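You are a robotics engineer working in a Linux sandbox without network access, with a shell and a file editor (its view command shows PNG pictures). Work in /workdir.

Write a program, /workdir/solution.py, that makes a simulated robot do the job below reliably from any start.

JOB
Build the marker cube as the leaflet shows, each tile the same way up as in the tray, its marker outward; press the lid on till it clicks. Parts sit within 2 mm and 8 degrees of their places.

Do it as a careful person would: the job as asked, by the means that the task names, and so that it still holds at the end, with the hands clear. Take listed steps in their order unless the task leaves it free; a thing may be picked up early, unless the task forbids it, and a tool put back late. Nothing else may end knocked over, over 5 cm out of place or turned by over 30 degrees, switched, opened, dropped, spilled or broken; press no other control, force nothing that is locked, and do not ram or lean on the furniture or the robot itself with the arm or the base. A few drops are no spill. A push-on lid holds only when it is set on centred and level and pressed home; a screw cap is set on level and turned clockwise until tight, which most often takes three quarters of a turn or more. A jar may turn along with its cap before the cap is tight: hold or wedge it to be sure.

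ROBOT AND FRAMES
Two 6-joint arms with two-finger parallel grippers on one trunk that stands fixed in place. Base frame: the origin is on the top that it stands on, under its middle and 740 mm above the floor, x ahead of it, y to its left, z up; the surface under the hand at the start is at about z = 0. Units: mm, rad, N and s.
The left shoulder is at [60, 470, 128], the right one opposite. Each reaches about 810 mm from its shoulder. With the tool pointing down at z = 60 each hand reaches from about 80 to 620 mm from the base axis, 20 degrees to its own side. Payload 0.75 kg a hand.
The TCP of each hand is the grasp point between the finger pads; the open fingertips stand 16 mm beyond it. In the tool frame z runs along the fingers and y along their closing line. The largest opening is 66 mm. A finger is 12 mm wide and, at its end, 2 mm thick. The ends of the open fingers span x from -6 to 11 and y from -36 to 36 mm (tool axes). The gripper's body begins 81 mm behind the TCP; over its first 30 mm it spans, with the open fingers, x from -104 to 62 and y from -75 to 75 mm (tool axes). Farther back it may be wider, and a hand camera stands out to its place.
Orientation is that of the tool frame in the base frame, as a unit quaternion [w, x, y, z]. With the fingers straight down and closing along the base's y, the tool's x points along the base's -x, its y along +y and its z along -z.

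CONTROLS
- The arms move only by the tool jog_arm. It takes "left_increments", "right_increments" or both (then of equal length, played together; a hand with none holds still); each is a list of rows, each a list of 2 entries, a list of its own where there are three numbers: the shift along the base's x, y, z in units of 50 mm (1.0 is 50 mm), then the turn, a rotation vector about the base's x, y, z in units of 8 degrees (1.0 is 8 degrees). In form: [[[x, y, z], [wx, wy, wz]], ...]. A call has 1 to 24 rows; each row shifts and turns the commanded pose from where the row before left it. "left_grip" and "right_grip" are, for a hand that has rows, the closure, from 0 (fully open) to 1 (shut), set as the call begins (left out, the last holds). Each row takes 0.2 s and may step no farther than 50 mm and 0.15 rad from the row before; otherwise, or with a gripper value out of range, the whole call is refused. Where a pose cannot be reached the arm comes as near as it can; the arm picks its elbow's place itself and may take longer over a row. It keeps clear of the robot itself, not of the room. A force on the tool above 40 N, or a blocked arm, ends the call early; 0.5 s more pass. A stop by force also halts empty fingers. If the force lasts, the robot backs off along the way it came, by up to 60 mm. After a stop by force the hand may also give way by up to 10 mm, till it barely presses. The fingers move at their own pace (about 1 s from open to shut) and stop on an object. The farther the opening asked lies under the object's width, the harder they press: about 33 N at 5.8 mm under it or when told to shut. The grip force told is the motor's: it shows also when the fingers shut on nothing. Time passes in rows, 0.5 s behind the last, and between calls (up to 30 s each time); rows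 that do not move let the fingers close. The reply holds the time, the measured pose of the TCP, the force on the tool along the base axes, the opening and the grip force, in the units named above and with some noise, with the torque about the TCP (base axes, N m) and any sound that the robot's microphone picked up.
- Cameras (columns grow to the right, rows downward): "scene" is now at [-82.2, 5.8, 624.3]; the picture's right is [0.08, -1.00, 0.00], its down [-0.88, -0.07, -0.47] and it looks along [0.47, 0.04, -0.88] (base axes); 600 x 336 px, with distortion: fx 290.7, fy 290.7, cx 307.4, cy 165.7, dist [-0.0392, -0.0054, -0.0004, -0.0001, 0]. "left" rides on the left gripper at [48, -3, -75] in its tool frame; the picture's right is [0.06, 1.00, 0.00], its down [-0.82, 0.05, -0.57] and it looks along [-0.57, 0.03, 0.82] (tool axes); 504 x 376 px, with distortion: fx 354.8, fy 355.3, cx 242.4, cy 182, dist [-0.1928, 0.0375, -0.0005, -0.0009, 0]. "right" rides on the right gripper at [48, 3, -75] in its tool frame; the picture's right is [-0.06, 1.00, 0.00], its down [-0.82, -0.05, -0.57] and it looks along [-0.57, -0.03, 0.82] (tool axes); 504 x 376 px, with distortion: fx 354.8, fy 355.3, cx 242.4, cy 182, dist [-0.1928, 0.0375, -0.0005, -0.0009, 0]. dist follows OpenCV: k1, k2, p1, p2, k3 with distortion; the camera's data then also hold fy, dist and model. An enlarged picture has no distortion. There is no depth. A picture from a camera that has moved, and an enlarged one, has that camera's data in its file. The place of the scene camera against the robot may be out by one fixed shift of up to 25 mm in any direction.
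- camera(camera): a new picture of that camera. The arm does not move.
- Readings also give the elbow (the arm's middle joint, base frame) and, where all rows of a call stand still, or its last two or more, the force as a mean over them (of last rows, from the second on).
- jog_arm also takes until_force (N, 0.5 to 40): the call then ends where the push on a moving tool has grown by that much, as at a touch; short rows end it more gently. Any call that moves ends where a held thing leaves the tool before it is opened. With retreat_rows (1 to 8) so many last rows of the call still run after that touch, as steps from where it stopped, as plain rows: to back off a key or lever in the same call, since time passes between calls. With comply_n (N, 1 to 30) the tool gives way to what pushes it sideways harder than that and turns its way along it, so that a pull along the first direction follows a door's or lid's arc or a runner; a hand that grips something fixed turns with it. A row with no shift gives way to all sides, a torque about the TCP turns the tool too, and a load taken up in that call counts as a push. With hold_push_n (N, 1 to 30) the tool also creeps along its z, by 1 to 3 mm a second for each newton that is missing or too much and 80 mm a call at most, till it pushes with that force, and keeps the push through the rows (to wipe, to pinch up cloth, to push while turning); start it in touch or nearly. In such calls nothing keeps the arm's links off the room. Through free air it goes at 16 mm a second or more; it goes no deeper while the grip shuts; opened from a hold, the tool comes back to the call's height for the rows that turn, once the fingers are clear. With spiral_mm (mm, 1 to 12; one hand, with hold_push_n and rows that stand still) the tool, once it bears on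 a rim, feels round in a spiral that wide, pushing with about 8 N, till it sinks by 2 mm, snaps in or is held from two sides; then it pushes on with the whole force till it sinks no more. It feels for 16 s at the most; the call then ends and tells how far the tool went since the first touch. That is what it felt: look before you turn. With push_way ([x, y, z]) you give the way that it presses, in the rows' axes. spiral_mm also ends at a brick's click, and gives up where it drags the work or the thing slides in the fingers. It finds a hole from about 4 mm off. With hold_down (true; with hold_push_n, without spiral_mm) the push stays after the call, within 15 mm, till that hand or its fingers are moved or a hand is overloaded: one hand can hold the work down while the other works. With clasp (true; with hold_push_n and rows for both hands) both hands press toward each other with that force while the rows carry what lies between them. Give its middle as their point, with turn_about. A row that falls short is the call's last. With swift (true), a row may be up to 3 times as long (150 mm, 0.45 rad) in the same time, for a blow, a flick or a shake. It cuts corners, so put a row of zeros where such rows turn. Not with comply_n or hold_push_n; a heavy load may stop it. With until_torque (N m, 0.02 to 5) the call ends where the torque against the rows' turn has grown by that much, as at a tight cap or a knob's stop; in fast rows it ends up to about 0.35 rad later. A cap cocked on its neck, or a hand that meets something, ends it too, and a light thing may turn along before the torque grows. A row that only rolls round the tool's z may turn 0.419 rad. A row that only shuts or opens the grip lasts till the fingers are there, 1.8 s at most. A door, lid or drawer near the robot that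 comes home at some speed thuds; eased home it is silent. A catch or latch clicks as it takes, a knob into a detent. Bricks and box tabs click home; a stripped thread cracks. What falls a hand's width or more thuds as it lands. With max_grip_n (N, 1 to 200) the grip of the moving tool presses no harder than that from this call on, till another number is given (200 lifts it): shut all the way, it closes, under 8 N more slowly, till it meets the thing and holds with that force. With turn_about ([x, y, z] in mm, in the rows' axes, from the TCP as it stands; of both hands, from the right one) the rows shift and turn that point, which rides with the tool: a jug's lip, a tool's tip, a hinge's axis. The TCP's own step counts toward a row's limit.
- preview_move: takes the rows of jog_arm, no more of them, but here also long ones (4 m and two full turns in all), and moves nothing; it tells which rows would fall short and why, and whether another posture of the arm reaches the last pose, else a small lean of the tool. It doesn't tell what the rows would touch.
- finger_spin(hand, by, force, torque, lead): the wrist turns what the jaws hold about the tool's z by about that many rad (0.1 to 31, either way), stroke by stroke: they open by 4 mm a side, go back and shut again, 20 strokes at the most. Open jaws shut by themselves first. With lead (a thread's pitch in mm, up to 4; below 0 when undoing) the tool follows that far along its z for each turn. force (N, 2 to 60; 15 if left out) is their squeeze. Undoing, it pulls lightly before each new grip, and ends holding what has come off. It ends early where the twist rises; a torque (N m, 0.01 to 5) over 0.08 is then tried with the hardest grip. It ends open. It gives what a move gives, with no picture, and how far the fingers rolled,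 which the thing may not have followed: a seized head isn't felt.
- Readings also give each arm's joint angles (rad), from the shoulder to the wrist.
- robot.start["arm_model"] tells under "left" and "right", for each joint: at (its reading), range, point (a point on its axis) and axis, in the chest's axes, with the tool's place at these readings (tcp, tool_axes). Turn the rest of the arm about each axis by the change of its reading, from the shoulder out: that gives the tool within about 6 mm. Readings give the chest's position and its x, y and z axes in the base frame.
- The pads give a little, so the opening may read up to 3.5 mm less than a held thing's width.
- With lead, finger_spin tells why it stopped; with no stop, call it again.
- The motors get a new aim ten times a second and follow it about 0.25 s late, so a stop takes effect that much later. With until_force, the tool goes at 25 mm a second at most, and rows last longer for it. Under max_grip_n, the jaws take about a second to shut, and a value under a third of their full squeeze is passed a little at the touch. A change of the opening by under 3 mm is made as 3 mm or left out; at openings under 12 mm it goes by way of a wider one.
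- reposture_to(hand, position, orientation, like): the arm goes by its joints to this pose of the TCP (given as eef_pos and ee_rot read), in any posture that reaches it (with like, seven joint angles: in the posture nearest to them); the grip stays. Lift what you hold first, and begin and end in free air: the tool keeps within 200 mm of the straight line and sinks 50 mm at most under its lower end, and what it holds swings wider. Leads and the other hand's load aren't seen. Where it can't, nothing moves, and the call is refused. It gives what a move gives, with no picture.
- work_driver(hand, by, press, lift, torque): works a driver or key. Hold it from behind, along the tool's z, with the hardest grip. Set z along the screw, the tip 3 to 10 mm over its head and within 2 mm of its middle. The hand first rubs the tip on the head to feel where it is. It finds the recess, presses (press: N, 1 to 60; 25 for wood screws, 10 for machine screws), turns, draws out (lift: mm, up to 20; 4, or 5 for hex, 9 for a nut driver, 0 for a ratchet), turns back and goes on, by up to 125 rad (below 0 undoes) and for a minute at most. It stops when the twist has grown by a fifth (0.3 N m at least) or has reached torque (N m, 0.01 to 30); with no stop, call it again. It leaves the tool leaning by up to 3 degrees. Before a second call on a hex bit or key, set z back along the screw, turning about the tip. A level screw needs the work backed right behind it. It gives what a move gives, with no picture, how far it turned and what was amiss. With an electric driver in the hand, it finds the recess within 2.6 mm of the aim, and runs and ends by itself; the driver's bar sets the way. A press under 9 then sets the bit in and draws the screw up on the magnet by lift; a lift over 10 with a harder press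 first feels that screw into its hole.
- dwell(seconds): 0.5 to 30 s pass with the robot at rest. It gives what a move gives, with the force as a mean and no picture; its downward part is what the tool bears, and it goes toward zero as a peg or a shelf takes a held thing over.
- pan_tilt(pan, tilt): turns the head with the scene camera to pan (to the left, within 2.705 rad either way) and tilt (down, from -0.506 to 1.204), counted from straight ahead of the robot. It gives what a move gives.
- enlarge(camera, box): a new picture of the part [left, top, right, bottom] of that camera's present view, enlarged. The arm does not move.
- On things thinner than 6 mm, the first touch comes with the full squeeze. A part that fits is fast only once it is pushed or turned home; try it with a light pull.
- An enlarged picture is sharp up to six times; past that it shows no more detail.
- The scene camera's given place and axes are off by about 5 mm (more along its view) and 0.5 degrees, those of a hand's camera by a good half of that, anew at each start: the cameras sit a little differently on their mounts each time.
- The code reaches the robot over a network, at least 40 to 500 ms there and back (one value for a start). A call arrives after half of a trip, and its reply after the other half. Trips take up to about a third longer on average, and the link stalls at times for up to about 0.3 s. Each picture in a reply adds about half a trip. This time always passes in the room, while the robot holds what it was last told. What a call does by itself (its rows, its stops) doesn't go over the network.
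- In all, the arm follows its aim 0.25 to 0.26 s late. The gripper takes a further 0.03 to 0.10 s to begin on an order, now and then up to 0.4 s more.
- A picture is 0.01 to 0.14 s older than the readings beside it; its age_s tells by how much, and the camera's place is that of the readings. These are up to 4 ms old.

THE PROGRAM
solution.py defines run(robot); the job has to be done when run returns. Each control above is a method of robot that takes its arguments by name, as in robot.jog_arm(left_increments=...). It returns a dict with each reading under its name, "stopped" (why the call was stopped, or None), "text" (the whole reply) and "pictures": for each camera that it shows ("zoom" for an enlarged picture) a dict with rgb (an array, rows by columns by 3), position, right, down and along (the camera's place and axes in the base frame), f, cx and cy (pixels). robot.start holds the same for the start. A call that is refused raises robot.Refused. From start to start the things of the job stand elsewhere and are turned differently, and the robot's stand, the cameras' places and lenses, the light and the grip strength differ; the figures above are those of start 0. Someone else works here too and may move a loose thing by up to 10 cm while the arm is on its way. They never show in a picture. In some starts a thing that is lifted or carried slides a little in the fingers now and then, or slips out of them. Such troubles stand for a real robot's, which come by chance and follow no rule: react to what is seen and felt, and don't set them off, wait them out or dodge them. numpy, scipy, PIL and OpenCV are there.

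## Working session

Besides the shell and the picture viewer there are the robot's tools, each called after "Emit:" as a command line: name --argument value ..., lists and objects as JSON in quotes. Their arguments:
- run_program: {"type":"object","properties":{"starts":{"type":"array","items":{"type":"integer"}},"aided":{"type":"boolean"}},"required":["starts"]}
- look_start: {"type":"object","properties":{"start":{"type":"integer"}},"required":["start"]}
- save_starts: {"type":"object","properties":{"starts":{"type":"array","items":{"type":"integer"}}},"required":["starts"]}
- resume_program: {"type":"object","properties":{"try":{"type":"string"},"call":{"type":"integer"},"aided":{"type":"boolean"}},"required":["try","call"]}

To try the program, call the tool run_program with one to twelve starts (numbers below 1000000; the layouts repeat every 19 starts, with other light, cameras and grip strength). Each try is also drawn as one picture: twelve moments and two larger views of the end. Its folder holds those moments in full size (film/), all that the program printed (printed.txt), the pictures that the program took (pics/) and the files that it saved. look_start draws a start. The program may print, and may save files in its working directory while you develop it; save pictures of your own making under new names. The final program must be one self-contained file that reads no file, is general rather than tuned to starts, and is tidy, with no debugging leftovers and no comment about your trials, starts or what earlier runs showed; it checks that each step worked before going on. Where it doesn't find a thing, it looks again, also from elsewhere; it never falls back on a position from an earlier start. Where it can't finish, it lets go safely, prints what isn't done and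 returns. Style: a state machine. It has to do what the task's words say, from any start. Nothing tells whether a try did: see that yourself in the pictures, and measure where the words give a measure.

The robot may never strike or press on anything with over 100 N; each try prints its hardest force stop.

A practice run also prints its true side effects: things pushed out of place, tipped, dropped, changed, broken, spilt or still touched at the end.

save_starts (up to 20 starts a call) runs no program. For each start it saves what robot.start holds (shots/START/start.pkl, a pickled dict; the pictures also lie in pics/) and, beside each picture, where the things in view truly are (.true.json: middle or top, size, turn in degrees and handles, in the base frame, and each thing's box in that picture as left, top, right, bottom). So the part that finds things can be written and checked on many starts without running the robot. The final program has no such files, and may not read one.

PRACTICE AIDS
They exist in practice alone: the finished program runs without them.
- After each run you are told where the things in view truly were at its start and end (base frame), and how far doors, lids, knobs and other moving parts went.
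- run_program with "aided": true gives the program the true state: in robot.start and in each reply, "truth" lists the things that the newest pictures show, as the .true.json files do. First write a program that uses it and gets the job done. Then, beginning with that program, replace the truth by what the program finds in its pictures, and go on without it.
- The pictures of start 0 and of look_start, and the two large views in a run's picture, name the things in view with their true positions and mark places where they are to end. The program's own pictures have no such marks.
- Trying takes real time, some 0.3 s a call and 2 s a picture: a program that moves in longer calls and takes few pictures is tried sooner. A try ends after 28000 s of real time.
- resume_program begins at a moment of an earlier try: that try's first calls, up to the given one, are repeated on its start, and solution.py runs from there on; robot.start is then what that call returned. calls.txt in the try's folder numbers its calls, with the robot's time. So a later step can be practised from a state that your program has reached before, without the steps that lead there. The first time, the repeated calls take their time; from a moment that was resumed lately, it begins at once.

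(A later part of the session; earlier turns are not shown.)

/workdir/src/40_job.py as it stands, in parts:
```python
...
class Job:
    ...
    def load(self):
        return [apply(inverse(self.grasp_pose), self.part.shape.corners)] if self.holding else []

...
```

```bash
cd /workdir; cat src/40_job.py dev/trace.py dev/mk.sh dev/dv.py dev/ov.py
```

```text
# ---------------------------------------------------------------------------------------------
# The job
# ---------------------------------------------------------------------------------------------

class State(enum.Enum):
    PREPARE = enum.auto()        # calibrate the hand cameras, clear the head's view
    SURVEY = enum.auto()         # find the frame and the next part, choose a hand and a grasp
    SIGHT_FRAME = enum.auto()    # tie that hand's readings to the head's view
    APPROACH = enum.auto()       # bring the open fingers over the part
    GRASP = enum.auto()          # take it and lift it
    CARRY = enum.auto()          # bring it over the frame
    ENGAGE = enum.auto()         # start it onto the pin, into its slots or into the frame's top
    RELEASE = enum.auto()        # lower it and let go
    INSPECT = enum.auto()        # see whether it sits at its place
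    PRESS = enum.auto()          # push it home
    RECOVER = enum.auto()        # get clear after a setback
    FINISH = enum.auto()         # let go, park and report
    DONE = enum.auto()


WORK_AREA = box_corners((-10, -330, 0), (350, 350, 1))
CARRY_HEIGHT = 66.0     # of the lowest point of the fingers and their load
MAST_CLEARANCE = 150.0  # this far ahead, the gripper can turn freely
MOST_SETBACKS = 8       # for one part


def park_pose(hand):
    return shift(200, 300 if hand.side == "left" else -300, 230) @ DOWN


def route(start, goal, load=()):
    """The poses that lead up from the start, across in front of the mast and down to the goal."""
    def raised(T):
        lowest = apply(T, np.vstack([gripper_skin(0), *load]))[:, 2].min()
        return shift(z=max(0, CARRY_HEIGHT - lowest)) @ T

    def ahead(T):
        return shift(x=max(0, MAST_CLEARANCE - T[0, 3])) @ T

    poses = [start, raised(start), ahead(raised(start)), ahead(raised(goal)), raised(goal), goal]
    return [T for T, before in zip(poses[1:], poses) if not np.allclose(T, before)]


class Job:
    def __init__(self, robot):
        self.link = Link(robot)
        self.head = Head(self.link)
        self.hands = [Hand(self.link, side) for side in ("left", "right")]
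        self.to_do, self.fitted = leaflet_steps(), []
        self.setbacks = 0
        self.hand = None        # the hand at work
        self.overview = None    # the frame's pose as the head sees it
        self.frame = None       # the frame's pose as the hand at work finds it
        self.source = None      # the part's pose where it rests
        self.grasp_pose = None  # the tool's pose in the part
        self.place = None       # the part's place in the frame

    def run(self):
        state = State.PREPARE
        while state is not State.DONE:
            try:
                state = getattr(self, state.name.lower())()
            except (Setback, self.link.robot.Refused) as setback:
                print(f"{state.name.lower()}: {setback}")
                self.setbacks += 1
                state = State.RECOVER if self.setbacks < MOST_SETBACKS else State.FINISH

    @property
    def part(self):
        return self.to_do[0]

    @property
    def contents(self):
        return [(part.shape, part.place) for part in self.fitted]

    @property
    def holding(self):
        hand = self.hand
        return hand is not None and hand.read("gripper_force") > 4 and -5 < hand.opening - self.part.WIDTH < 3

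    def goal(self, height):
        """The tool's pose that puts the held part over its place, with its origin at this height."""
        return self.frame @ shift(z=height - self.place[2, 3]) @ self.place @ self.grasp_pose

    def load(self):
        return [apply(inverse(self.grasp_pose), self.part.shape.corners)] if self.holding else []

    def go(self, goal, **options):
        self.hand.travel(*route(self.hand.tool, goal, self.load()), **options)

    def park(self):
        if self.hand is not None:
            self.go(park_pose(self.hand))

    # States

    def prepare(self):
        for hand in self.hands:
            calibrated = hand.calibrate(self.link.robot.start["pictures"][hand.side])
            hand.travel(shift(200, hand.tool[1, 3], 230) @ DOWN, park_pose(hand), onward=True)
            hand.synchronise(park_pose(hand))
            if not calibrated:
                hand.calibrate(self.link.call("camera", camera=hand.side)["pictures"][hand.side])
        return State.SURVEY

    def survey(self):
        self.park()
        self.head.turn_to(0, 1.2)
        view = self.head.look(WORK_AREA)
        area = ~beyond_mat(view)
        self.overview = self.find_frame(view, area)
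        area &= ~covered_by(view, apply(self.overview, 1.1 * FRAME.corners))
        seen = [(part, sightings(view, part, part.attitudes(), area)) for part in self.to_do]
        self.obstacles = [(Block(FRAME.corners), self.overview), *find_leaflet(view)]
        self.obstacles += [(part.shape, found[0][1]) for part, found in seen[1:] if found]
        if not seen[0][1]:
            raise Setback(f"the {self.part.name} is not to be seen")
        rough = seen[0][1][0][1]
        centre = apply(rough, self.part.shape.centre)
        view = self.head.look(centre + box_corners((-50, -50, 0), (50, 50, 1)))
        T = recognise(view, self.part, self.part.attitudes(), centre, 20)
        if T is None:
            raise Setback(f"the {self.part.name} is not to be recognised")
        self.source = shift(*(view.at_height(view.project(apply(T, self.part.shape.centre)), centre[2])
                              - apply(T, self.part.shape.centre))) @ T
        self.plan(view, T, self.hands)
        return State.SIGHT_FRAME if self.hand.offset is None else State.APPROACH

    def find_frame(self, view, area):
        found = []
        for spot in dark_spots(view, area & ~covered_by(view, box_corners((-150, -50, 0), (45, 50, 1))), 3):
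            guesses = [shift(*spot[:2]) @ turn("z", yaw) for yaw in range(-132, -45, 6)]
            T, quality = best_frame(view, guesses, 20, self.contents)
            found.append((quality, shift(*view.at_height(view.project(apply(T, FRAME.centre)), 25)[:2]) @ turn("z", yaw_of(T))))
        quality, T = max(found, key=lambda item: item[0], default=(0, None))
        if quality < 0.4:
            raise Setback("the frame is not to be seen")
        return T

    def plan(self, view, seen, hands):
        """Chooses the hand, the grasp and the place."""
        part, options = self.part, []
        for grasp, cost in part.grasps():
            tool = self.source @ grasp
            skin = apply(tool, gripper_skin(finger_gap(part)))
            cost += max(0, 8 - clearance(skin, self.obstacles)) + 4 * clutter(view, seen @ grasp, part, seen)
            cost += angle_between(tool[:3, 0], DOWN[:3, 0]) / 120
            for hand, place in itertools.product(hands, part.places(grasp)):
                goal = self.overview @ shift(z=part.ENTRY - place[2, 3]) @ place @ grasp
                reach = np.linalg.norm(tool[:2, 3] - hand.chain.points[0, :2])
                options.append((cost + max(0, reach - 450) / 40 + angle_between(goal[:3, 0], DOWN[:3, 0]) / 120
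                                + (hand.offset is None) / 4, hand, grasp, place, tool, goal))
        for _, hand, grasp, place, tool, goal in sorted(options, key=lambda option: option[0]):
            tool, goal = (shift(*(hand.offset if hand.offset is not None else (0, 0, 0))) @ T for T in (tool, goal))
            postures = [hand.chain.posture(T) for T in (tool, goal)]
            if all(q is not None and hand.chain.slack(q) > 0.12 for q in postures) \
                    and hand.can_travel(*route(hand.tool, tool), *route(tool, goal)):
                self.hand, self.grasp_pose, self.place = hand, grasp, place
                return
        raise Setback(f"no hand can bring the {part.name} to its place")

    def sight_frame(self):
        hand = self.hand
        self.go(shift(self.overview[0, 3] + 10, self.overview[1, 3], 105) @ DOWN, **hand.closure(FULL_OPENING))
        self.frame = self.overview
        self.locate_frame(hand.look(), 30)
        view = hand.look(apply(self.frame, FRAME.corners))
        self.frame = hand.level(self.track_frame(view, 4))
        hand.offset = self.frame[:3, 3] - self.overview[:3, 3]
        return State.APPROACH

    def locate_frame(self, view, spread, blockers=()):
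        guesses = [shift(x, y, z) @ self.frame for x, y in itertools.product((-spread, 0, spread), repeat=2) for z in (-6, 0, 6)]
        T, quality = best_frame(view, guesses, 0.7 * spread, self.contents, blockers)
        if quality < 0.55:
            raise Setback("the frame is not where it was")
        self.frame = T

    def track_frame(self, view, reach, blockers=()):
        blockers = [(shape, self.frame @ place) for shape, place in self.contents] + list(blockers)
        T, quality = track(view, FRAME, self.frame, reach, 2, blockers)
        if quality < 0.55:
            raise Setback("the frame is not where it was")
        return T

    def approach(self):
        hand, part = self.hand, self.part
        T = shift(*hand.offset) @ self.source
        self.go(T @ self.grasp_pose @ shift(15, 0, -60), **hand.closure(finger_gap(part)))
        view, centre = hand.look(), apply(T, part.shape.centre)
        found = recognise(view, part, [T], centre, 20)
        if found is None:
            found = recognise(view, part, part.attitudes(), centre, 60)
            if found is None:
                hand.offset = None
                raise Setback(f"the {part.name} is not where it was")
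            self.source = shift(*-hand.offset) @ found
            self.plan(view, found, [hand])
            self.go(found @ self.grasp_pose @ shift(z=-45))
        hand.travel(found @ self.grasp_pose @ shift(z=-22))
        view = hand.look(apply(found, part.shape.corners))
        self.source, quality = track(view, part.shape, found, 6, 3, part.covers(found))
        if quality < 0.6:
            raise Setback(f"the {part.name} is not where it was")
        return State.GRASP

    def grasp(self):
        hand, part = self.hand, self.part
        goal = self.source @ self.grasp_pose
        hand.travel(shift(z=1.5) @ goal, pace=12)
        hand.settle(goal, Fingers.TIP)
        self.grasp_pose = inverse(self.source) @ hand.tool
        hand.grip(0, max_grip_n=part.SQUEEZE, rest=3)
        if not self.holding:
            raise Setback(f"the fingers missed the {part.name}")
        hand.travel(shift(*12 * self.source[:3, 2]) @ hand.tool, pace=10)
        return State.CARRY

    def carry(self):
        hand = self.hand
        self.frame = shift(*hand.offset) @ self.overview
        self.go(self.goal(self.part.ENTRY + 18))
        view = hand.look()
        T = self.track_load(view)
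        self.locate_frame(view, 10, [(self.part.shape, T)])
        hand.offset = self.frame[:3, 3] - self.overview[:3, 3]
        return State.ENGAGE

    def track_load(self, view, blockers=()):
        """Sees how the part sits in the fingers now, and returns its pose."""
        guess, fits = self.hand.tool @ inverse(self.grasp_pose), []
        for reach, degrees in ((2.5, 2), (8, 20)):
            fits.append(track(view, self.part.shape, guess, reach, degrees, blockers, self.hand.tool[:3, 1]))
            if fits[-1][1] > 0.78:
                break
        T, quality = max(fits, key=lambda item: item[1])
        if quality < 0.55:
            raise Setback(f"the {self.part.name} is not in the fingers as it was")
        self.grasp_pose = inverse(T) @ self.hand.tool
        return T

    def measure(self):
        """Looks at the held part and the frame; returns the part's pose in the frame."""
        held = apply(self.hand.tool @ inverse(self.grasp_pose), self.part.shape.corners)
        view = self.hand.look(np.vstack([held, apply(self.frame, FRAME.corners)]))
        T = self.track_load(view, [(FRAME, self.frame)])
        self.frame = self.track_frame(view, 3, [(self.part.shape, T)])
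        return inverse(self.frame) @ T

    def engage(self):
        hand, part = self.hand, self.part
        for _ in range(8):
            hand.travel(self.goal(part.ENTRY + 5), pace=10)
            self.measure()
            foot = inverse(self.grasp_pose)[:3, 3]
            hand.settle(self.goal(part.ENTRY), foot, part.PLAY, gap=4, tries=12)
            hand.stroke(self.goal(part.ENTRY - 6), foot)
            height = self.measure()[2, 3]
            if part.ENTRY - 2.5 < height < part.ENTRY - 0.3:
                hand.stroke(self.goal(part.ENTRY - 6), foot)
                height = self.measure()[2, 3]
            if height < part.ENTRY - 2.5:
                return State.RELEASE
        raise Setback(f"the {part.name} does not go in")

    def release(self):
        hand, part = self.hand, self.part
        hand.travel(self.goal(part.release_height(self.grasp_pose)), pace=7, onward=True)
        self.measure()
        hand.grip(min(part.WIDTH + 9, FULL_OPENING), rest=2)
        hand.travel(shift(z=CARRY_HEIGHT + 6 - apply(hand.tool, Fingers.TIP)[2]) @ hand.tool, pace=15)
        return State.INSPECT

    def inspect(self):
        hand, part = self.hand, self.part
        view = hand.look(apply(self.frame, FRAME.corners))
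        self.frame = self.track_frame(view, 6, [(part.shape, self.frame @ self.place)])
        blockers = [(FRAME, self.frame)] + [(shape, self.frame @ place) for shape, place in self.contents]
        T, quality = track(view, part.shape, self.frame @ self.place, 6, 2, blockers[:1])
        print('INSPECT', part.name, quality, desc(inverse(self.frame @ self.place) @ T))
        if isinstance(part, LidPart):
            return State.FINISH
        self.fitted.append(self.to_do.pop(0))
        self.setbacks = 0
        return State.SURVEY if self.to_do else State.FINISH

    def recover(self):
        return State.FINISH

    def finish(self):
        return State.DONE


def run(robot):
    Job(robot).run()


# ---- dev trace ----
import pickle, time, sys
np.set_printoptions(suppress=True,precision=2,linewidth=220)
LOG=[]; JOB=[None]
_call=Link.call
def _traced(self,control,**k):
    r=_call(self,control,**k)
    LOG.append(dict(name=control,args=k,reply=r,last={a:b for a,b in self.readings.items() if a!='pictures'},tracks=[]))
    extra=[l for l in r['text'].split('\n') if not l.startswith(('left','right','chest','head','clock','taken','every row'))and 'times; it has' not in l or 'reach,' in l or 'short' in l]
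    if r.get('stopped') or extra: print('   [%d %s]'%(len(LOG),control),r.get('stopped'),str(extra)[:400])
    return r
Link.call=_traced
class _P(pickle.Pickler):
    def persistent_id(self,o):
        if type(o).__name__ in('Ring','Plate','Frame','Fingers','Block','Lid'):
            if type(o).__name__=='Frame': return ('Frame',None)
            for part in ALLP:
                if part.shape is o: return ('part',part.name)
            return (type(o).__name__,dict(o.__dict__))
ALLP=[]
_steps=leaflet_steps
def leaflet_steps():
    ALLP[:]=_steps(); return list(ALLP)
def save_log(robot):
    with open('log.pkl','wb') as f: _P(f).dump(dict(start=robot.start,log=LOG))
def desc(T): return '%s yaw %.1f tilt %s'%(T[:3,3].round(2),yaw_of(T),np.degrees(np.cross(UP,T[:3,2]))[:2].round(1))
_track=track
def track(view,shape,guess,reach,degrees,blockers=(),axis=UP):
    T,q=_track(view,shape,guess,reach,degrees,blockers,axis)
    LOG[-1]['tracks'].append(dict(shape=shape,T=T,q=q,guess=guess,reach=reach,degrees=degrees,blockers=list(blockers),axis=axis,pose=view.pose,vb=view.blockers,by=sys._getframe(1).f_code.co_name))
    by=sys._getframe(1).f_code.co_name
    if by in('approach','inspect') or by in('track_load','track_frame') and q<0.7: print('      %d %s %s q %.2f %s'%(len(LOG),sys._getframe(1).f_code.co_name,type(shape).__name__,q,desc(T)))
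    return T,q
def _wrap(name):
    f=getattr(Job,name)
    def g(self,*a,**k):
        JOB[0]=self
        if name.upper() in State.__members__: print('%d %s %s t=%.0f'%(len(LOG),name.upper(),self.to_do[0].name if self.to_do else '',self.link.readings['clock']))
        r=f(self,*a,**k)
        if name=='measure': print('   %d in frame'%len(LOG),desc(inverse(self.place)@r),'z %.2f'%r[2,3],'F',self.hand.read('wrist_force'),'tip',apply(self.grasp_pose,Fingers.TIP))
        if name=='plan': print('   plan',self.hand.side,'source',desc(self.source),'tool yaw %.0f'%yaw_of(self.source@self.grasp_pose@DOWN),'tip',apply(self.grasp_pose,Fingers.TIP),'place yaw %.0f'%yaw_of(self.overview@self.place@self.grasp_pose@DOWN))
        return r
    setattr(Job,name,g)
for _n in [s.name.lower() for s in State if s is not State.DONE]+['measure','plan']:
    if hasattr(Job,_n): _wrap(_n)
_settle=Arm.settle
def _s(self,goal,point,*a,**k):
    n=len(LOG); _settle(self,goal,point,*a,**k); print('   settle',len(LOG)-n,'left',apply(self.tool,point)-apply(goal,point))
Arm.settle=_s
_send=Arm.send
def _sd(self,commands,*a,**k):
    _send(self,commands,*a,**k); LOG[-1]['cmd']=self.command-self.misreading
Arm.send=_sd
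def _show(name):
    f=globals()[name]
    def g(*a,**k):
        n=len(LOG[-1]['tracks']); r=f(*a,**k); qs=[round(t['q'],2) for t in LOG[-1]['tracks'][n:]]
        if name=='recognise' or r[1]>0.5: print('      %d %s'%(len(LOG),name),qs,None if r is None else desc(r[0] if isinstance(r,tuple) else r))
        return r
    globals()[name]=g
_show('recognise'); _show('best_frame')
_run=run
def run(robot):
    try: _run(robot)
    finally: save_log(robot)
#!/bin/bash
cd /workdir; cat src/*.py dev/trace.py ${1:+dev/$1.py} > solution.py; python -c "import solution"
import sys,pickle,time,glob,json,os
import numpy as np,cv2
np.set_printoptions(suppress=True,precision=2,linewidth=220)
for f in sorted(glob.glob('/workdir/src/*.py')): exec(compile(open(f).read(),f,'exec'),globals())
from PIL import Image
class _U(pickle.Unpickler):
    def persistent_load(self,p):
        if p[0]=='Frame': return FRAME
        if p[0]=='part': return PARTS[p[1]].shape
        o=object.__new__(globals()[p[0]]); o.__dict__.update(p[1]); return o
PARTS={p.name:p for p in leaflet_steps()}
def load(run):
    D=_U(open(sorted(glob.glob(f'/workdir/runs/{run}*/log.pkl'))[0] if '/' not in run else run+'/log.pkl','rb')).load()
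    return D if isinstance(D,dict) else dict(log=D,start=None)
def toolT(r,h):
    w,x,y,z=r[h+'_ee_rot']; return pose(Rotation.from_quat([x,y,z,w]).as_matrix(),r[h+'_eef_pos'])
def draw(view,items,scale=1.5,im=None,gamma=1):
    rgb=view.rgb if gamma==1 else (255*(view.rgb/255.)**gamma).astype(np.uint8)
    if im is None: im=cv2.resize(rgb,None,fx=scale,fy=scale,interpolation=cv2.INTER_CUBIC)
    for it in items:
        shape,T=it[:2]; rows,px,n=view.edges(shape,T,it[2] if len(it)>2 else ())
        if len(rows)==0: continue
        c=max(1,0.2*view.scale(apply(T,shape.centre)))
        off,w=view.nearest_edges(px,n,rows[:,9:],3*c)
        for u,r,ww in zip(px,off,w):
            col=(0,255,0) if ww>0 and abs(r)<c else (255,0,255) if ww>0 else (0,200,255)
            cv2.circle(im,tuple(((u+0.5)*scale*16-8).astype(int)),20,col,-1,cv2.LINE_AA,4)
    return im
def tile_up(ims,out='/workdir/dev/a.png',cols=3):
    w=max(i.shape[1] for i in ims);h=max(i.shape[0] for i in ims)
    M=Image.new('RGB',(w*cols,h*((len(ims)+cols-1)//cols)))
    for i,im in enumerate(ims): M.paste(Image.fromarray(im),(w*(i%cols),h*(i//cols)))
    M.save(out)
def desc(T): return '%s yaw %.1f tilt %s'%(T[:3,3].round(2),yaw_of(T),np.degrees(np.cross(UP,T[:3,2]))[:2].round(2))
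def truth_of(start,name):
    return [a for a in json.load(open(f'/workdir/shots/{start%19}/pics/000_scene.true.json'))['things'] if name in a['name']][0]
def calibrate(make,x0,items,sig,iters=4,reach=4):
    """items: (view,T,blockers). Joint fit of shape parameters and poses (sample sets must keep their order)."""
    x=np.array(x0,float); items=[list(i) for i in items]
    for it in range(iters):
        H=np.diag(1/np.square(np.array(sig,float)))*0.25; g=H@(np.array(x0)-x); allr=[]
        for I in items:
            v,T,bl=I; sh=make(x); T,q=fit(v,sh,T,(10,10),0.8,bl); I[1]=T
            rows,px,n=v.edges(sh,T,bl); off,w=v.nearest_edges(px,n,rows[:,9:],reach)
            Jp=[]
            for e in np.eye(len(x)):
                r2=make(x+e*0.01).edges(apply(inverse(T),v.eye))
                d=np.linalg.norm(r2[None,:,:3]-rows[:,None,:3],axis=2)+np.linalg.norm(r2[None,:,3:6]-rows[:,None,3:6],axis=2); k=d.argmin(1)
                Jp.append(((v.project(apply(T,r2[k,:3]))-px)*n).sum(1)*100*(d.min(1)<0.1))
            sl=np.stack([((v.project(apply(T,rows[:,:3]+1e-3*a))-px)*n).sum(1) for a in np.eye(3)],1)*1e3
            Jq=np.hstack([sl,np.cross(rows[:,:3]-sh.centre,sl)]); Jp=np.array(Jp).T
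            ww=w/(1+(off/(reach/2/(1+it*.5)))**2)**2
            A=Jq.T@(Jq*ww[:,None])+np.diag([1e-4]*3+[1]*3); B=Jq.T@(Jp*ww[:,None]); Ai=np.linalg.inv(A)
            H=H+Jp.T@(Jp*ww[:,None])-B.T@Ai@B; g=g+Jp.T@(ww*off)-B.T@Ai@(Jq.T@(ww*off)); allr+=list(abs(off[w>0]))
        x=x+np.linalg.solve(H,g)
    print('params',x.round(3),'sd',(0.5*np.sqrt(np.diag(np.linalg.inv(H)))).round(2),'median res px %.2f'%np.median(allr))
    return x,items
"""ov.py run call... : overlays of logged tracks -> dev/a.png"""
import sys,pickle,glob,numpy as np,cv2
sys.path.insert(0,'/workdir'); sys.path.insert(0,'/workdir/dev')
from dv import *
def overlay(D,n,scale=1.0):
    e=D['log'][n-1]; p=list(e['reply']['pictures'].values())[0]; v=View(p); items=[]
    for t in e['tracks']:
        v.pose=t['pose']; v.eye=v.pose[:3,3]; v.blockers=t['vb']; items.append((t['shape'],t['T'],t['blockers']))
    im=draw(v,items,scale); cv2.putText(im,'%d '%n+' '.join('%.2f'%t['q'] for t in e['tracks']),(3,14),0,0.5,(255,255,0),1); return im
if __name__=='__main__':
    D=load(sys.argv[1]); ns=[]
    for a in sys.argv[2:]:
        if '-' in a: lo,hi=map(int,a.split('-')); ns+=[n for n in range(lo,min(hi,len(D['log']))+1) if D['log'][n-1]['reply'].get('pictures')]
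        else: ns.append(int(a))
    tile_up([overlay(D,n,1.0 if len(ns)>4 else 1.5) for n in ns],cols=3 if len(ns)>4 else 2)
```

```bash
cd /workdir; ls runs/016_start6; cat runs/016_start6/printed.txt | cut -c1-220 | head -170
```

```text
calls.txt
film
film.png
log.pkl
pics
printed.txt
solution.py
0 PREPARE brass ballast t=0
4 SURVEY brass ballast t=9
      7 best_frame [0.79] [177.39 -11.27   0.39] yaw -85.9 tilt [ 0. -0.]
      8 recognise [0.91] [105.73  20.03  -3.97] yaw 4.0 tilt [-0.5  0.7]
   plan left source [103.78  19.83   2.  ] yaw 4.0 tilt [-0.5  0.7] tool yaw 4 tip [0.  0.  2.5] place yaw 4
9 SIGHT_FRAME brass ballast t=10
      11 best_frame [0.84] [175.66  -5.96   3.44] yaw -87.1 tilt [-1.3  3.4]
12 APPROACH brass ballast t=17
      14 recognise [0.91] [121.56  28.97   3.24] yaw 8.0 tilt [-0.7 -1.4]
      16 approach Ring q 0.89 [120.    29.51   3.47] yaw 8.0 tilt [-0.2 -1.5]
16 GRASP brass ballast t=22
   settle 3 left [-0.1   0.25 -0.91]
22 CARRY brass ballast t=32
      24 best_frame [0.88] [193.07  -0.19   3.43] yaw -87.2 tilt [-0.2 -0.3]
24 ENGAGE brass ballast t=35
   26 in frame [ 0.54 -1.46 42.11] yaw 0.2 tilt [-0.4  0.2] z 48.11 F [1.6, -4.1, 4.7] tip [ 0.56 -0.15  1.67]
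   settle 1 left [ 0.21 -0.61  3.63]
   29 in frame [-0.04  0.31 29.21] yaw 0.1 tilt [1.9 0.4] z 35.21 F [-1.8, 6.3, 0.4] tip [ 0.53 -0.14  1.64]
29 RELEASE brass ballast t=40
   31 in frame [-0.03  0.2  16.82] yaw 0.7 tilt [-0.2  0.1] z 22.82 F [5.3, -21.4, -1.7] tip [ 0.47 -0.14  1.72]
33 INSPECT brass ballast t=47
      34 inspect Ring q 0.98 [193.95   1.47   8.53] yaw 2.0 tilt [-0.4 -1.5]
INSPECT brass ballast 0.9833333333333333 [ 0.59  0.07 -0.76] yaw 0.0 tilt [-0.4 -1.4]
34 SURVEY rubber damper t=47
      36 best_frame [0.77] [177.17 -10.1    0.36] yaw -86.7 tilt [0.1 0.1]
      37 recognise [0.95] [ 88.33 229.21   0.39] yaw 4.0 tilt [ 1.9 -1. ]
   plan left source [ 87.85 228.61   2.  ] yaw 4.0 tilt [ 1.9 -1. ] tool yaw 49 tip [0.  0.  2.5] place yaw 3
38 APPROACH rubber damper t=51
      40 recognise [0.95] [101.68 236.86   3.87] yaw 3.9 tilt [ 3.4 -2.9]
      42 approach Ring q 0.97 [ 99.31 236.05   5.94] yaw 4.0 tilt [ 1.  -1.3]
42 GRASP rubber damper t=59
   settle 1 left [0.37 0.19 0.39]
46 CARRY rubber damper t=66
      48 best_frame [0.9] [192.92   0.8    3.52] yaw -88.0 tilt [-0.1 -0.3]
48 ENGAGE rubber damper t=70
   50 in frame [ 0.4   0.12 22.81] yaw 0.0 tilt [ 0.8 -1.4] z 42.81 F [-1.6, 3.7, 1.8] tip [ 0.01 -0.19  5.42]
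   settle 1 left [ 0.12 -0.06  2.62]
   53 in frame [ 0.55  1.25 17.29] yaw -0.0 tilt [ 1.3 -1.4] z 37.29 F [-5.5, 17.8, -0.5] tip [-0.17 -0.43  6.13]
53 RELEASE rubber damper t=75
   55 in frame [-0.15 -0.16 12.38] yaw -0.1 tilt [-1.7  3.1] z 32.38 F [0.2, -1.3, 7.4] tip [0.73 0.61 3.19]
57 INSPECT rubber damper t=82
      58 inspect Ring q 0.89 [192.57   0.81  24.11] yaw -42.9 tilt [-0.  -1.6]
INSPECT rubber damper 0.8933333333333333 [-0.05 -0.29  1.06] yaw -0.0 tilt [ 1.2 -0.9]
58 SURVEY motion sensor t=82
      60 best_frame [0.75] [177.13 -10.28   0.22] yaw -86.7 tilt [0.1 0. ]
      61 recognise [0.93] [180.02 228.35   2.73] yaw -4.0 tilt [ 1.3 -1.6]
   plan left source [180.35 228.63   2.  ] yaw -4.0 tilt [ 1.3 -1.6] tool yaw 26 tip [0.  0.  2.5] place yaw 3
62 APPROACH motion sensor t=86
      64 recognise [0.87] [192.43 238.87   4.51] yaw -0.1 tilt [ 1.9 -3.9]
      66 approach Ring q 0.91 [190.93 238.37   5.25] yaw -0.1 tilt [ 0.7 -1.5]
66 GRASP motion sensor t=93
   settle 1 left [-0.04  0.11 -0.21]
70 CARRY motion sensor t=100
      72 best_frame [0.87] [192.73   0.6    3.44] yaw -88.0 tilt [-0.2 -0.3]
72 ENGAGE motion sensor t=104
   74 in frame [ 0.31  1.35 15.7 ] yaw 0.1 tilt [0.  0.5] z 44.70 F [2.7, -4.1, 5.1] tip [1.25 0.56 1.49]
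   settle 1 left [-0.43 -0.81  4.7 ]
   77 in frame [-0.43  0.11  4.7 ] yaw -0.1 tilt [1.1 1.1] z 33.70 F [-3.3, 11.5, -0.3] tip [1.2  0.55 1.51]
77 RELEASE motion sensor t=109
   79 in frame [-0.37 -0.28  0.42] yaw 0.2 tilt [-0.3 -0.1] z 29.42 F [6.1, -19.2, 0.6] tip [1.25 0.62 1.31]
81 INSPECT motion sensor t=115
      82 inspect Ring q 0.95 [192.16   1.36  33.27] yaw -28.0 tilt [ 0.3 -0.6]
INSPECT motion sensor 0.9487179487179487 [-0.45 -0.23  0.97] yaw -0.0 tilt [ 0.6 -0.3]
82 SURVEY red tile t=115
      84 best_frame [0.75] [176.72 -10.12   0.91] yaw -86.7 tilt [ 0.1 -0.1]
      85 recognise [0.99, 0.97, 0.96, 0.97, 1.0] [ 182.4  -156.51    5.06] yaw -87.4 tilt [0.  0.1]
   plan right source [ 182.9  -156.79    4.  ] yaw -87.4 tilt [0.  0.1] tool yaw 3 tip [ 0.  0. 35.] place yaw 3
86 SIGHT_FRAME red tile t=119
      88 best_frame [0.9] [167.56  -0.31   4.21] yaw -88.1 tilt [2.5 4.5]
89 APPROACH red tile t=125
      91 recognise [0.93] [ 194.02 -159.06    6.08] yaw -88.3 tilt [ 0.  -0.2]
      93 approach Plate q 1.00 [ 193.62 -158.71    6.85] yaw -88.2 tilt [-0.1 -0.5]
93 GRASP red tile t=131
   settle 1 left [0.62 0.25 1.05]
97 CARRY red tile t=138
      99 best_frame [0.84] [191.91 -13.04   3.46] yaw -88.1 tilt [ 0.1 -0.4]
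99 ENGAGE red tile t=140
   101 in frame [ 0.2   0.1  47.84] yaw -0.1 tilt [ 0.1 -0. ] z 53.84 F [0.4, 0.9, 4.4] tip [ 0.11  0.67 35.94]
   settle 2 left [0.35 0.19 3.63]
   105 in frame [ 0.51 -0.11 36.45] yaw -1.1 tilt [-0.3 -3.1] z 42.45 F [-2.8, -13.1, -2.6] tip [ 0.11  0.69 35.95]
105 RELEASE red tile t=147
   107 in frame [-0.44  0.07 12.27] yaw 0.2 tilt [-0.1  1.6] z 18.27 F [3.9, 17.5, 1.3] tip [ 0.1   0.62 36.1 ]
109 INSPECT red tile t=154
      110 inspect Plate q 1.00 [166.98 -14.46  10.38] yaw -87.2 tilt [ 0.  -0.4]
INSPECT red tile 1.0 [-0.07 -0.36  0.86] yaw -0.2 tilt [-0. -0.]
110 SURVEY green tile t=154
      112 best_frame [0.76] [176.89 -10.93  -0.07] yaw -86.0 tilt [-0.   0.1]
      113 recognise [0.98, 0.99, 0.97, 0.91, 1.0] [  97.89 -246.41    1.29] yaw -87.6 tilt [0.1 0.2]
   plan right source [  97.01 -245.28    4.  ] yaw -87.6 tilt [0.1 0.2] tool yaw 2 tip [ 0.  0. 35.] place yaw 94
114 APPROACH green tile t=158
      116 recognise [0.96] [ 106.16 -244.31    5.44] yaw -88.4 tilt [-0. -0.]
      118 approach Plate q 0.97 [ 105.73 -243.94    6.43] yaw -88.3 tilt [-0.  -0.6]
118 GRASP green tile t=165
   settle 1 left [-0.07  0.87  1.08]
122 CARRY green tile t=172
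      124 best_frame [0.79] [192.23 -13.77   2.79] yaw -87.1 tilt [ 0.1 -0.9]
124 ENGAGE green tile t=176
   126 in frame [ 0.38 -0.55 44.75] yaw 0.5 tilt [-0.4  0.2] z 50.75 F [5.5, 16.6, 0.7] tip [ 0.11  0.24 36.19]
   settle 2 left [0.18 0.72 4.33]
   130 in frame [-0.04 -0.47 39.49] yaw 0.2 tilt [-1.6  0.4] z 45.49 F [-1.4, -1.1, 2.6] tip [ 0.12  0.25 36.21]
130 RELEASE green tile t=183
   132 in frame [ 0.18 -0.31 11.07] yaw 0.0 tilt [ 0.2 -0.2] z 17.07 F [0.4, 3.6, 5.0] tip [ 0.12  0.24 36.17]
134 INSPECT green tile t=190
      135 inspect Plate q 1.00 [193.08 -37.87  10.27] yaw 2.9 tilt [ 0.3 -0.8]
INSPECT green tile 1.0 [ 0.19 -0.18  0.89] yaw 0.1 tilt [ 0.1 -0.1]
135 SURVEY yellow tile t=190
      137 best_frame [0.77] [176.55 -11.36   0.92] yaw -86.2 tilt [0.1 0.1]
      138 recognise [1.0, 0.99, 0.99, 0.99, 1.0] [ 186.83 -240.58    4.22] yaw -87.4 tilt [0.1 0.2]
   plan right source [ 186.94 -240.67    4.  ] yaw -87.4 tilt [0.1 0.2] tool yaw 3 tip [ 0.  0. 35.] place yaw -176
139 APPROACH yellow tile t=194
      141 recognise [0.85] [ 195.69 -243.66    6.01] yaw -88.4 tilt [-0.1 -0.3]
      143 approach Plate q 0.99 [ 195.44 -243.19    6.44] yaw -88.2 tilt [-0.2 -0.5]
143 GRASP yellow tile t=201
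   settle 0 left [ 1.05 -0.17  0.84]
146 CARRY yellow tile t=207
      149 best_frame [0.72] [192.12 -13.35   3.04] yaw -87.2 tilt [ 0.8 -0.8]
149 ENGAGE yellow tile t=214
   151 in frame [-1.33  0.84 45.92] yaw 0.2 tilt [0.7 0.6] z 51.92 F [5.4, 16.8, 1.8] tip [ 0.1   0.53 40.04]
   settle 12 left [-0.53  0.2   3.27]
   165 in frame [-0.44  0.2  38.35] yaw 0.1 tilt [0.8 1.7] z 44.35 F [-3.2, -5.4, 1.3] tip [ 0.08  0.52 40.09]
165 RELEASE yellow tile t=233
   167 in frame [-0.16 -0.23  7.02] yaw 0.0 tilt [-0.2 -0.4] z 13.02 F [0.1, 1.1, 4.1] tip [ 0.06  0.45 40.13]
169 INSPECT yellow tile t=240
      170 inspect Plate q 1.00 [216.08 -13.21  10.34] yaw 92.5 tilt [ 0.7 -0.7]
INSPECT yellow tile 1.0 [-0.21 -0.17  0.56] yaw -0.1 tilt [ 0.3 -0. ]
170 SURVEY orange tile t=240
      173 best_frame [0.76] [176.66 -11.72   1.1 ] yaw -86.3 tilt [0.1 0. ]
      174 recognise [0.92, 0.92, 0.88, 0.92, 1.0] [  92.63 -161.19    5.02] yaw -87.7 tilt [-0.1  0. ]
   plan right source [  92.95 -161.46    4.  ] yaw -87.7 tilt [-0.1  0. ] tool yaw 2 tip [ 0.  0. 35.] place yaw -86
175 APPROACH orange tile t=248
      177 recognise [0.9] [ 104.15 -160.41    6.52] yaw -88.6 tilt [ 0.  -0.2]
      179 approach Plate q 1.00 [ 103.84 -160.3     7.28] yaw -88.5 tilt [ 0.1 -0.5]
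179 GRASP orange tile t=256
   settle 1 left [ 0.57 -0.22 -0.09]
183 CARRY orange tile t=263
      185 best_frame [0.77] [191.49 -14.17   3.41] yaw -87.4 tilt [ 0.6 -0.1]
185 ENGAGE orange tile t=267
   187 in frame [-0.2  -0.21 47.84] yaw 0.1 tilt [ 0.6 -0.6] z 53.84 F [0.7, 1.4, 5.4] tip [ 0.11  0.45 35.16]
   settle 0 left [0.17 0.18 3.84]
   189 in frame [ 0.23  0.12 38.39] yaw -0.2 tilt [ 1.2 -0.7] z 44.39 F [-0.1, -2.4, 3.8] tip [ 0.11  0.47 35.16]
189 RELEASE orange tile t=272
   191 in frame [-0.47 -0.15 10.47] yaw 0.0 tilt [ 0.1 -0.1] z 16.47 F [0.6, 2.7, 5.1] tip [ 0.09  0.42 35.28]
193 INSPECT orange tile t=278
      194 inspect Plate q 1.00 [190.35   9.51  10.44] yaw -177.4 tilt [ 0.5 -0. ]
INSPECT orange tile 1.0 [-0.36  0.04  0.67] yaw 0.1 tilt [ 0.2 -0.1]
194 SURVEY lid t=278
      196 best_frame [0.66] [176.63 -12.48   0.92] yaw -86.2 tilt [0.2 0. ]
      197 recognise [1.0, 1.0, 1.0, 1.0, 1.0] [157.88 146.91  12.69] yaw -55.9 tilt [0.2 0.1]
   plan left source [159.01 147.57  10.  ] yaw -55.9 tilt [0.2 0.1] tool yaw 34 tip [ -0. -13.  -2.] place yaw 4
198 APPROACH lid t=283
      200 recognise [1.0] [172.72 157.07  13.37] yaw -57.4 tilt [-0.3 -0.3]
      202 approach Plate q 1.00 [171.32 157.13  13.59] yaw -57.5 tilt [-0.3 -0.4]
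202 GRASP lid t=291
   settle 2 left [-0.07  0.87 -0.95]
207 CARRY lid t=299
      209 best_frame [0.86] [192.9   -1.65   3.59] yaw -87.5 tilt [-0.1 -0.4]
209 ENGAGE lid t=302
   211 in frame [ 0.4   0.81 11.14] yaw 0.1 tilt [-0.4  0.2] z 61.14 F [1.3, -5.0, 6.5] tip [  0.13 -11.92  -2.65]
   settle 1 left [ 0.13 -0.39  3.1 ]
   214 in frame [-0.13 -0.54  2.5 ] yaw 0.0 tilt [-0.1  1. ] z 52.50 F [-0.7, 1.0, 3.1] tip [  0.12 -11.91  -2.64]
214 RELEASE lid t=307
   216 in frame [-0.05 -0.47  1.98] yaw -0.0 tilt [-0.2 -0. ] z 51.98 F [4.1, -18.0, 4.5] tip [  0.12 -11.92  -2.64]
218 INSPECT lid t=312
      219 inspect Plate q 1.00 [192.47  -1.68  55.41] yaw -87.6 tilt [-0.1 -0.3]
INSPECT lid 1.0 [ 0.01 -0.55  0.14] yaw -0.2 tilt [ 0.2 -0. ]
219 FINISH lid t=312
```

View /workdir/runs/016_start6/film.png

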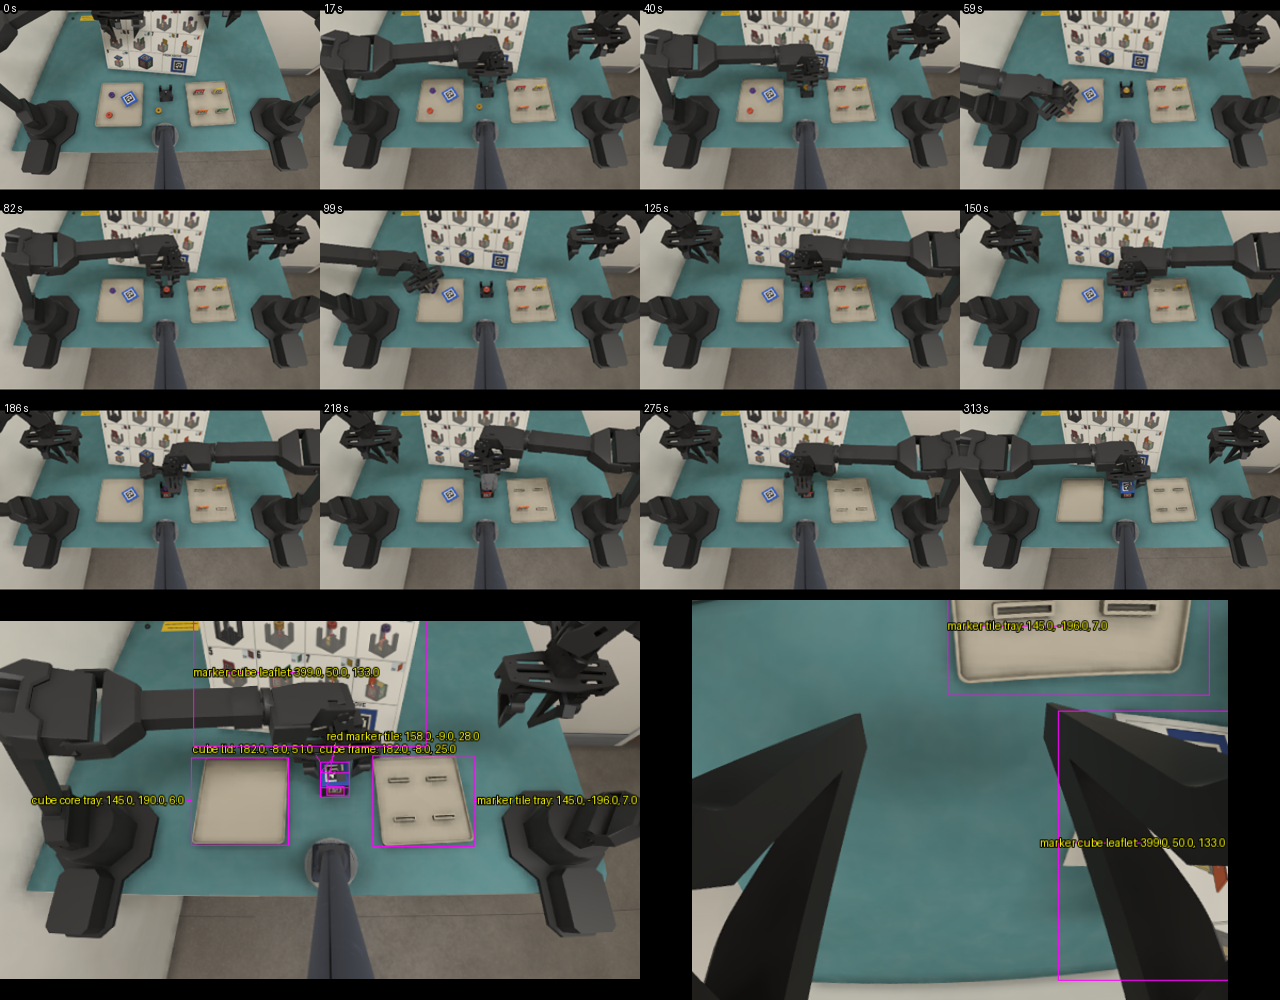

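View /workdir/start0/pics/000_scene.png

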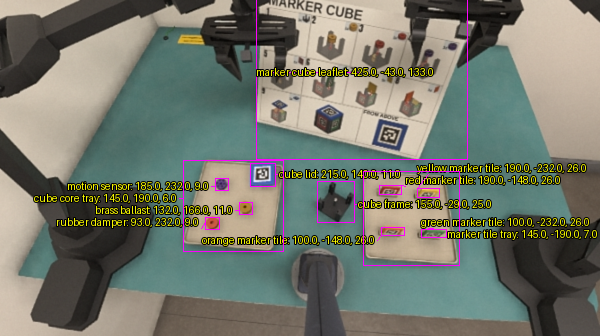

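```bash
cd /workdir; python - <<'E'
import json
for s in (0,6,3):
    d=json.load(open(f'shots/{s}/pics/000_scene.true.json'))
    print(s,[k for k in d])
    for t in d['things']: print('  ',t)
E
ls shots pics start0/pics; tail -30 runs/016_start6/calls.txt | cut -c1-200
```

```text
0 ['time_s', 'things']
   {'name': 'cube frame', 'centre': [155.0, -29.0, 25.0], 'size': [56.0, 56.0, 50.0], 'yaw': -120.0, 'tilt': 0, 'foot_top_z': [0.0, 50.0], 'box': [317, 181, 354, 222]}
   {'name': 'brass ballast', 'centre': [132.0, 166.0, 11.0], 'size': [26.0, 26.0, 14.0], 'yaw': -132.0, 'tilt': 0, 'foot_top_z': [4.0, 18.0], 'box': [239, 202, 252, 214]}
   {'name': 'rubber damper', 'centre': [93.0, 232.0, 9.0], 'size': [26.0, 26.0, 9.0], 'yaw': -90.0, 'tilt': 0, 'foot_top_z': [4.0, 13.0], 'box': [205, 217, 219, 229]}
   {'name': 'motion sensor', 'centre': [185.0, 232.0, 9.0], 'size': [26.0, 26.0, 10.0], 'yaw': -90.0, 'tilt': 0, 'foot_top_z': [4.0, 14.0], 'box': [215, 178, 228, 190]}
   {'name': 'red marker tile', 'centre': [190.0, -148.0, 26.0], 'size': [39.0, 4.0, 44.0], 'yaw': -90.0, 'tilt': 0, 'foot_top_z': [4.0, 48.0], 'box': [379, 185, 401, 194]}
   {'name': 'green marker tile', 'centre': [100.0, -232.0, 26.0], 'size': [39.0, 4.0, 44.0], 'yaw': -90.0, 'tilt': 0, 'foot_top_z': [4.0, 48.0], 'box': [421, 229, 446, 237]}
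   {'name': 'yellow marker tile', 'centre': [190.0, -232.0, 26.0], 'size': [39.0, 4.0, 44.0], 'yaw': -90.0, 'tilt': 0, 'foot_top_z': [4.0, 48.0], 'box': [417, 188, 439, 197]}
   {'name': 'orange marker tile', 'centre': [100.0, -148.0, 26.0], 'size': [39.0, 4.0, 44.0], 'yaw': -90.0, 'tilt': 0, 'foot_top_z': [4.0, 48.0], 'box': [381, 227, 404, 235]}
   {'name': 'cube lid', 'centre': [215.0, 140.0, 11.0], 'size': [56.0, 56.0, 13.0], 'yaw': -172.0, 'tilt': 1, 'foot_top_z': [4.0, 18.0], 'box': [250, 163, 275, 186]}
   {'name': 'marker cube leaflet', 'centre': [425.0, -43.0, 133.0], 'size': [420.0, 193.0, 265.0], 'yaw': -102.0, 'tilt': 0, 'foot_top_z': [0.0, 265.0], 'box': [256, -9, 467, 159]}
   {'name': 'cube core tray', 'centre': [145.0, 190.0, 6.0], 'size': [190.0, 200.0, 12.0], 'yaw': -90.0, 'tilt': 0, 'foot_top_z': [0.0, 12.0], 'box': [183, 160, 283, 251]}
   {'name': 'marker tile tray', 'centre': [145.0, -190.0, 7.0], 'size': [190.0, 200.0, 14.0], 'yaw': -90.0, 'tilt': 0, 'foot_top_z': [0.0, 14.0], 'box': [363, 171, 459, 265]}
6 ['time_s', 'things']
   {'name': 'cube frame', 'centre': [182.0, -6.0, 25.0], 'size': [56.0, 56.0, 50.0], 'yaw': -86.0, 'tilt': 0, 'foot_top_z': [0.0, 50.0], 'box': [297, 139, 325, 172]}
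   {'name': 'brass ballast', 'centre': [110.0, 25.0, 7.0], 'size': [26.0, 26.0, 14.0], 'yaw': 11.0, 'tilt': 0, 'foot_top_z': [0.0, 14.0], 'box': [291, 182, 303, 195]}
   {'name': 'rubber damper', 'centre': [93.0, 232.0, 9.0], 'size': [26.0, 26.0, 9.0], 'yaw': -90.0, 'tilt': 0, 'foot_top_z': [4.0, 13.0], 'box': [198, 190, 212, 203]}
   {'name': 'motion sensor', 'centre': [185.0, 232.0, 9.0], 'size': [26.0, 26.0, 10.0], 'yaw': -90.0, 'tilt': 0, 'foot_top_z': [4.0, 14.0], 'box': [203, 153, 216, 165]}
   {'name': 'red marker tile', 'centre': [188.0, -151.0, 26.0], 'size': [39.0, 4.0, 44.0], 'yaw': -87.0, 'tilt': 0, 'foot_top_z': [4.0, 48.0], 'box': [364, 148, 384, 157]}
   {'name': 'green marker tile', 'centre': [102.0, -239.0, 26.0], 'size': [39.0, 4.0, 44.0], 'yaw': -87.0, 'tilt': 0, 'foot_top_z': [4.0, 48.0], 'box': [406, 183, 430, 191]}
   {'name': 'yellow marker tile', 'centre': [192.0, -235.0, 26.0], 'size': [39.0, 4.0, 44.0], 'yaw': -87.0, 'tilt': 0, 'foot_top_z': [4.0, 48.0], 'box': [399, 146, 421, 154]}
   {'name': 'orange marker tile', 'centre': [98.0, -155.0, 26.0], 'size': [39.0, 4.0, 44.0], 'yaw': -87.0, 'tilt': 0, 'foot_top_z': [4.0, 48.0], 'box': [369, 186, 391, 193]}
   {'name': 'cube lid', 'centre': [164.0, 152.0, 11.0], 'size': [56.0, 56.0, 13.0], 'yaw': -56.0, 'tilt': 0, 'foot_top_z': [4.0, 17.0], 'box': [226, 150, 259, 182]}
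   {'name': 'marker cube leaflet', 'centre': [399.0, 50.0, 133.0], 'size': [420.0, 193.0, 265.0], 'yaw': -97.0, 'tilt': 0, 'foot_top_z': [0.0, 265.0], 'box': [178, -19, 386, 123]}
   {'name': 'cube core tray', 'centre': [145.0, 190.0, 6.0], 'size': [190.0, 200.0, 12.0], 'yaw': -90.0, 'tilt': 0, 'foot_top_z': [0.0, 12.0], 'box': [178, 135, 268, 218]}
   {'name': 'marker tile tray', 'centre': [145.0, -195.0, 7.0], 'size': [190.0, 200.0, 14.0], 'yaw': -87.0, 'tilt': 0, 'foot_top_z': [0.0, 14.0], 'box': [347, 132, 442, 218]}
3 ['time_s', 'things']
   {'name': 'cube frame', 'centre': [211.0, -24.0, 25.0], 'size': [56.0, 56.0, 50.0], 'yaw': -75.0, 'tilt': 0, 'foot_top_z': [0.0, 50.0], 'box': [333, 140, 361, 170]}
   {'name': 'brass ballast', 'centre': [121.0, 119.0, 11.0], 'size': [26.0, 26.0, 14.0], 'yaw': 102.0, 'tilt': 0, 'foot_top_z': [4.0, 18.0], 'box': [277, 175, 288, 187]}
   {'name': 'rubber damper', 'centre': [93.0, 232.0, 9.0], 'size': [26.0, 26.0, 9.0], 'yaw': -90.0, 'tilt': 0, 'foot_top_z': [4.0, 13.0], 'box': [229, 178, 241, 190]}
   {'name': 'motion sensor', 'centre': [185.0, 232.0, 9.0], 'size': [26.0, 26.0, 10.0], 'yaw': -90.0, 'tilt': 0, 'foot_top_z': [4.0, 14.0], 'box': [241, 146, 251, 156]}
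   {'name': 'red marker tile', 'centre': [190.0, -148.0, 26.0], 'size': [39.0, 4.0, 44.0], 'yaw': -90.0, 'tilt': 0, 'foot_top_z': [4.0, 48.0], 'box': [386, 167, 407, 176]}
   {'name': 'green marker tile', 'centre': [100.0, -232.0, 26.0], 'size': [39.0, 4.0, 44.0], 'yaw': -90.0, 'tilt': 0, 'foot_top_z': [4.0, 48.0], 'box': [420, 210, 444, 218]}
   {'name': 'yellow marker tile', 'centre': [190.0, -232.0, 26.0], 'size': [39.0, 4.0, 44.0], 'yaw': -90.0, 'tilt': 0, 'foot_top_z': [4.0, 48.0], 'box': [421, 172, 443, 182]}
   {'name': 'orange marker tile', 'centre': [100.0, -148.0, 26.0], 'size': [39.0, 4.0, 44.0], 'yaw': -90.0, 'tilt': 0, 'foot_top_z': [4.0, 48.0], 'box': [384, 203, 406, 211]}
   {'name': 'cube lid', 'centre': [188.0, 165.0, 11.0], 'size': [56.0, 56.0, 13.0], 'yaw': -179.0, 'tilt': 0, 'foot_top_z': [4.0, 17.0], 'box': [258, 142, 284, 165]}
   {'name': 'marker cube leaflet', 'centre': [454.0, -63.0, 133.0], 'size': [420.0, 193.0, 265.0], 'yaw': -96.0, 'tilt': 0, 'foot_top_z': [0.0, 265.0], 'box': [291, -28, 503, 134]}
   {'name': 'marker tile tray', 'centre': [145.0, -190.0, 7.0], 'size': [190.0, 200.0, 14.0], 'yaw': -90.0, 'tilt': 0, 'foot_top_z': [0.0, 14.0], 'box': [367, 151, 453, 245]}
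   {'name': 'cube core tray', 'centre': [145.0, 190.0, 6.0], 'size': [190.0, 200.0, 12.0], 'yaw': -90.0, 'tilt': 0, 'foot_top_z': [0.0, 12.0], 'box': [209, 128, 302, 213]}
pics:

shots:
0
1
10
11
12
13
14
15
16
17
18
2
3
4
5
6
7
8
9

start0/pics:
000_left.json
000_left.png
000_right.json
000_right.png
000_scene.json
000_scene.png
190 274.7 s jog_arm
191 275.0 s enlarge
192 276.9 s jog_arm
193 278.3 s jog_arm
194 278.7 s enlarge
195 283.1 s jog_arm
196 283.4 s enlarge
197 285.0 s enlarge
198 285.9 s preview_move
199 288.7 s jog_arm
200 289.0 s camera
201 290.6 s jog_arm
202 290.9 s enlarge
203 292.9 s jog_arm
204 294.1 s jog_arm
205 295.3 s jog_arm
206 297.4 s jog_arm
207 298.8 s jog_arm
208 301.6 s jog_arm
209 301.9 s camera
210 303.6 s jog_arm
211 303.9 s enlarge
212 305.4 s jog_arm
213 307.0 s jog_arm
214 307.3 s enlarge
215 308.7 s jog_arm
216 309.0 s enlarge
217 310.9 s jog_arm
218 312.3 s jog_arm
219 312.5 s enlarge
```

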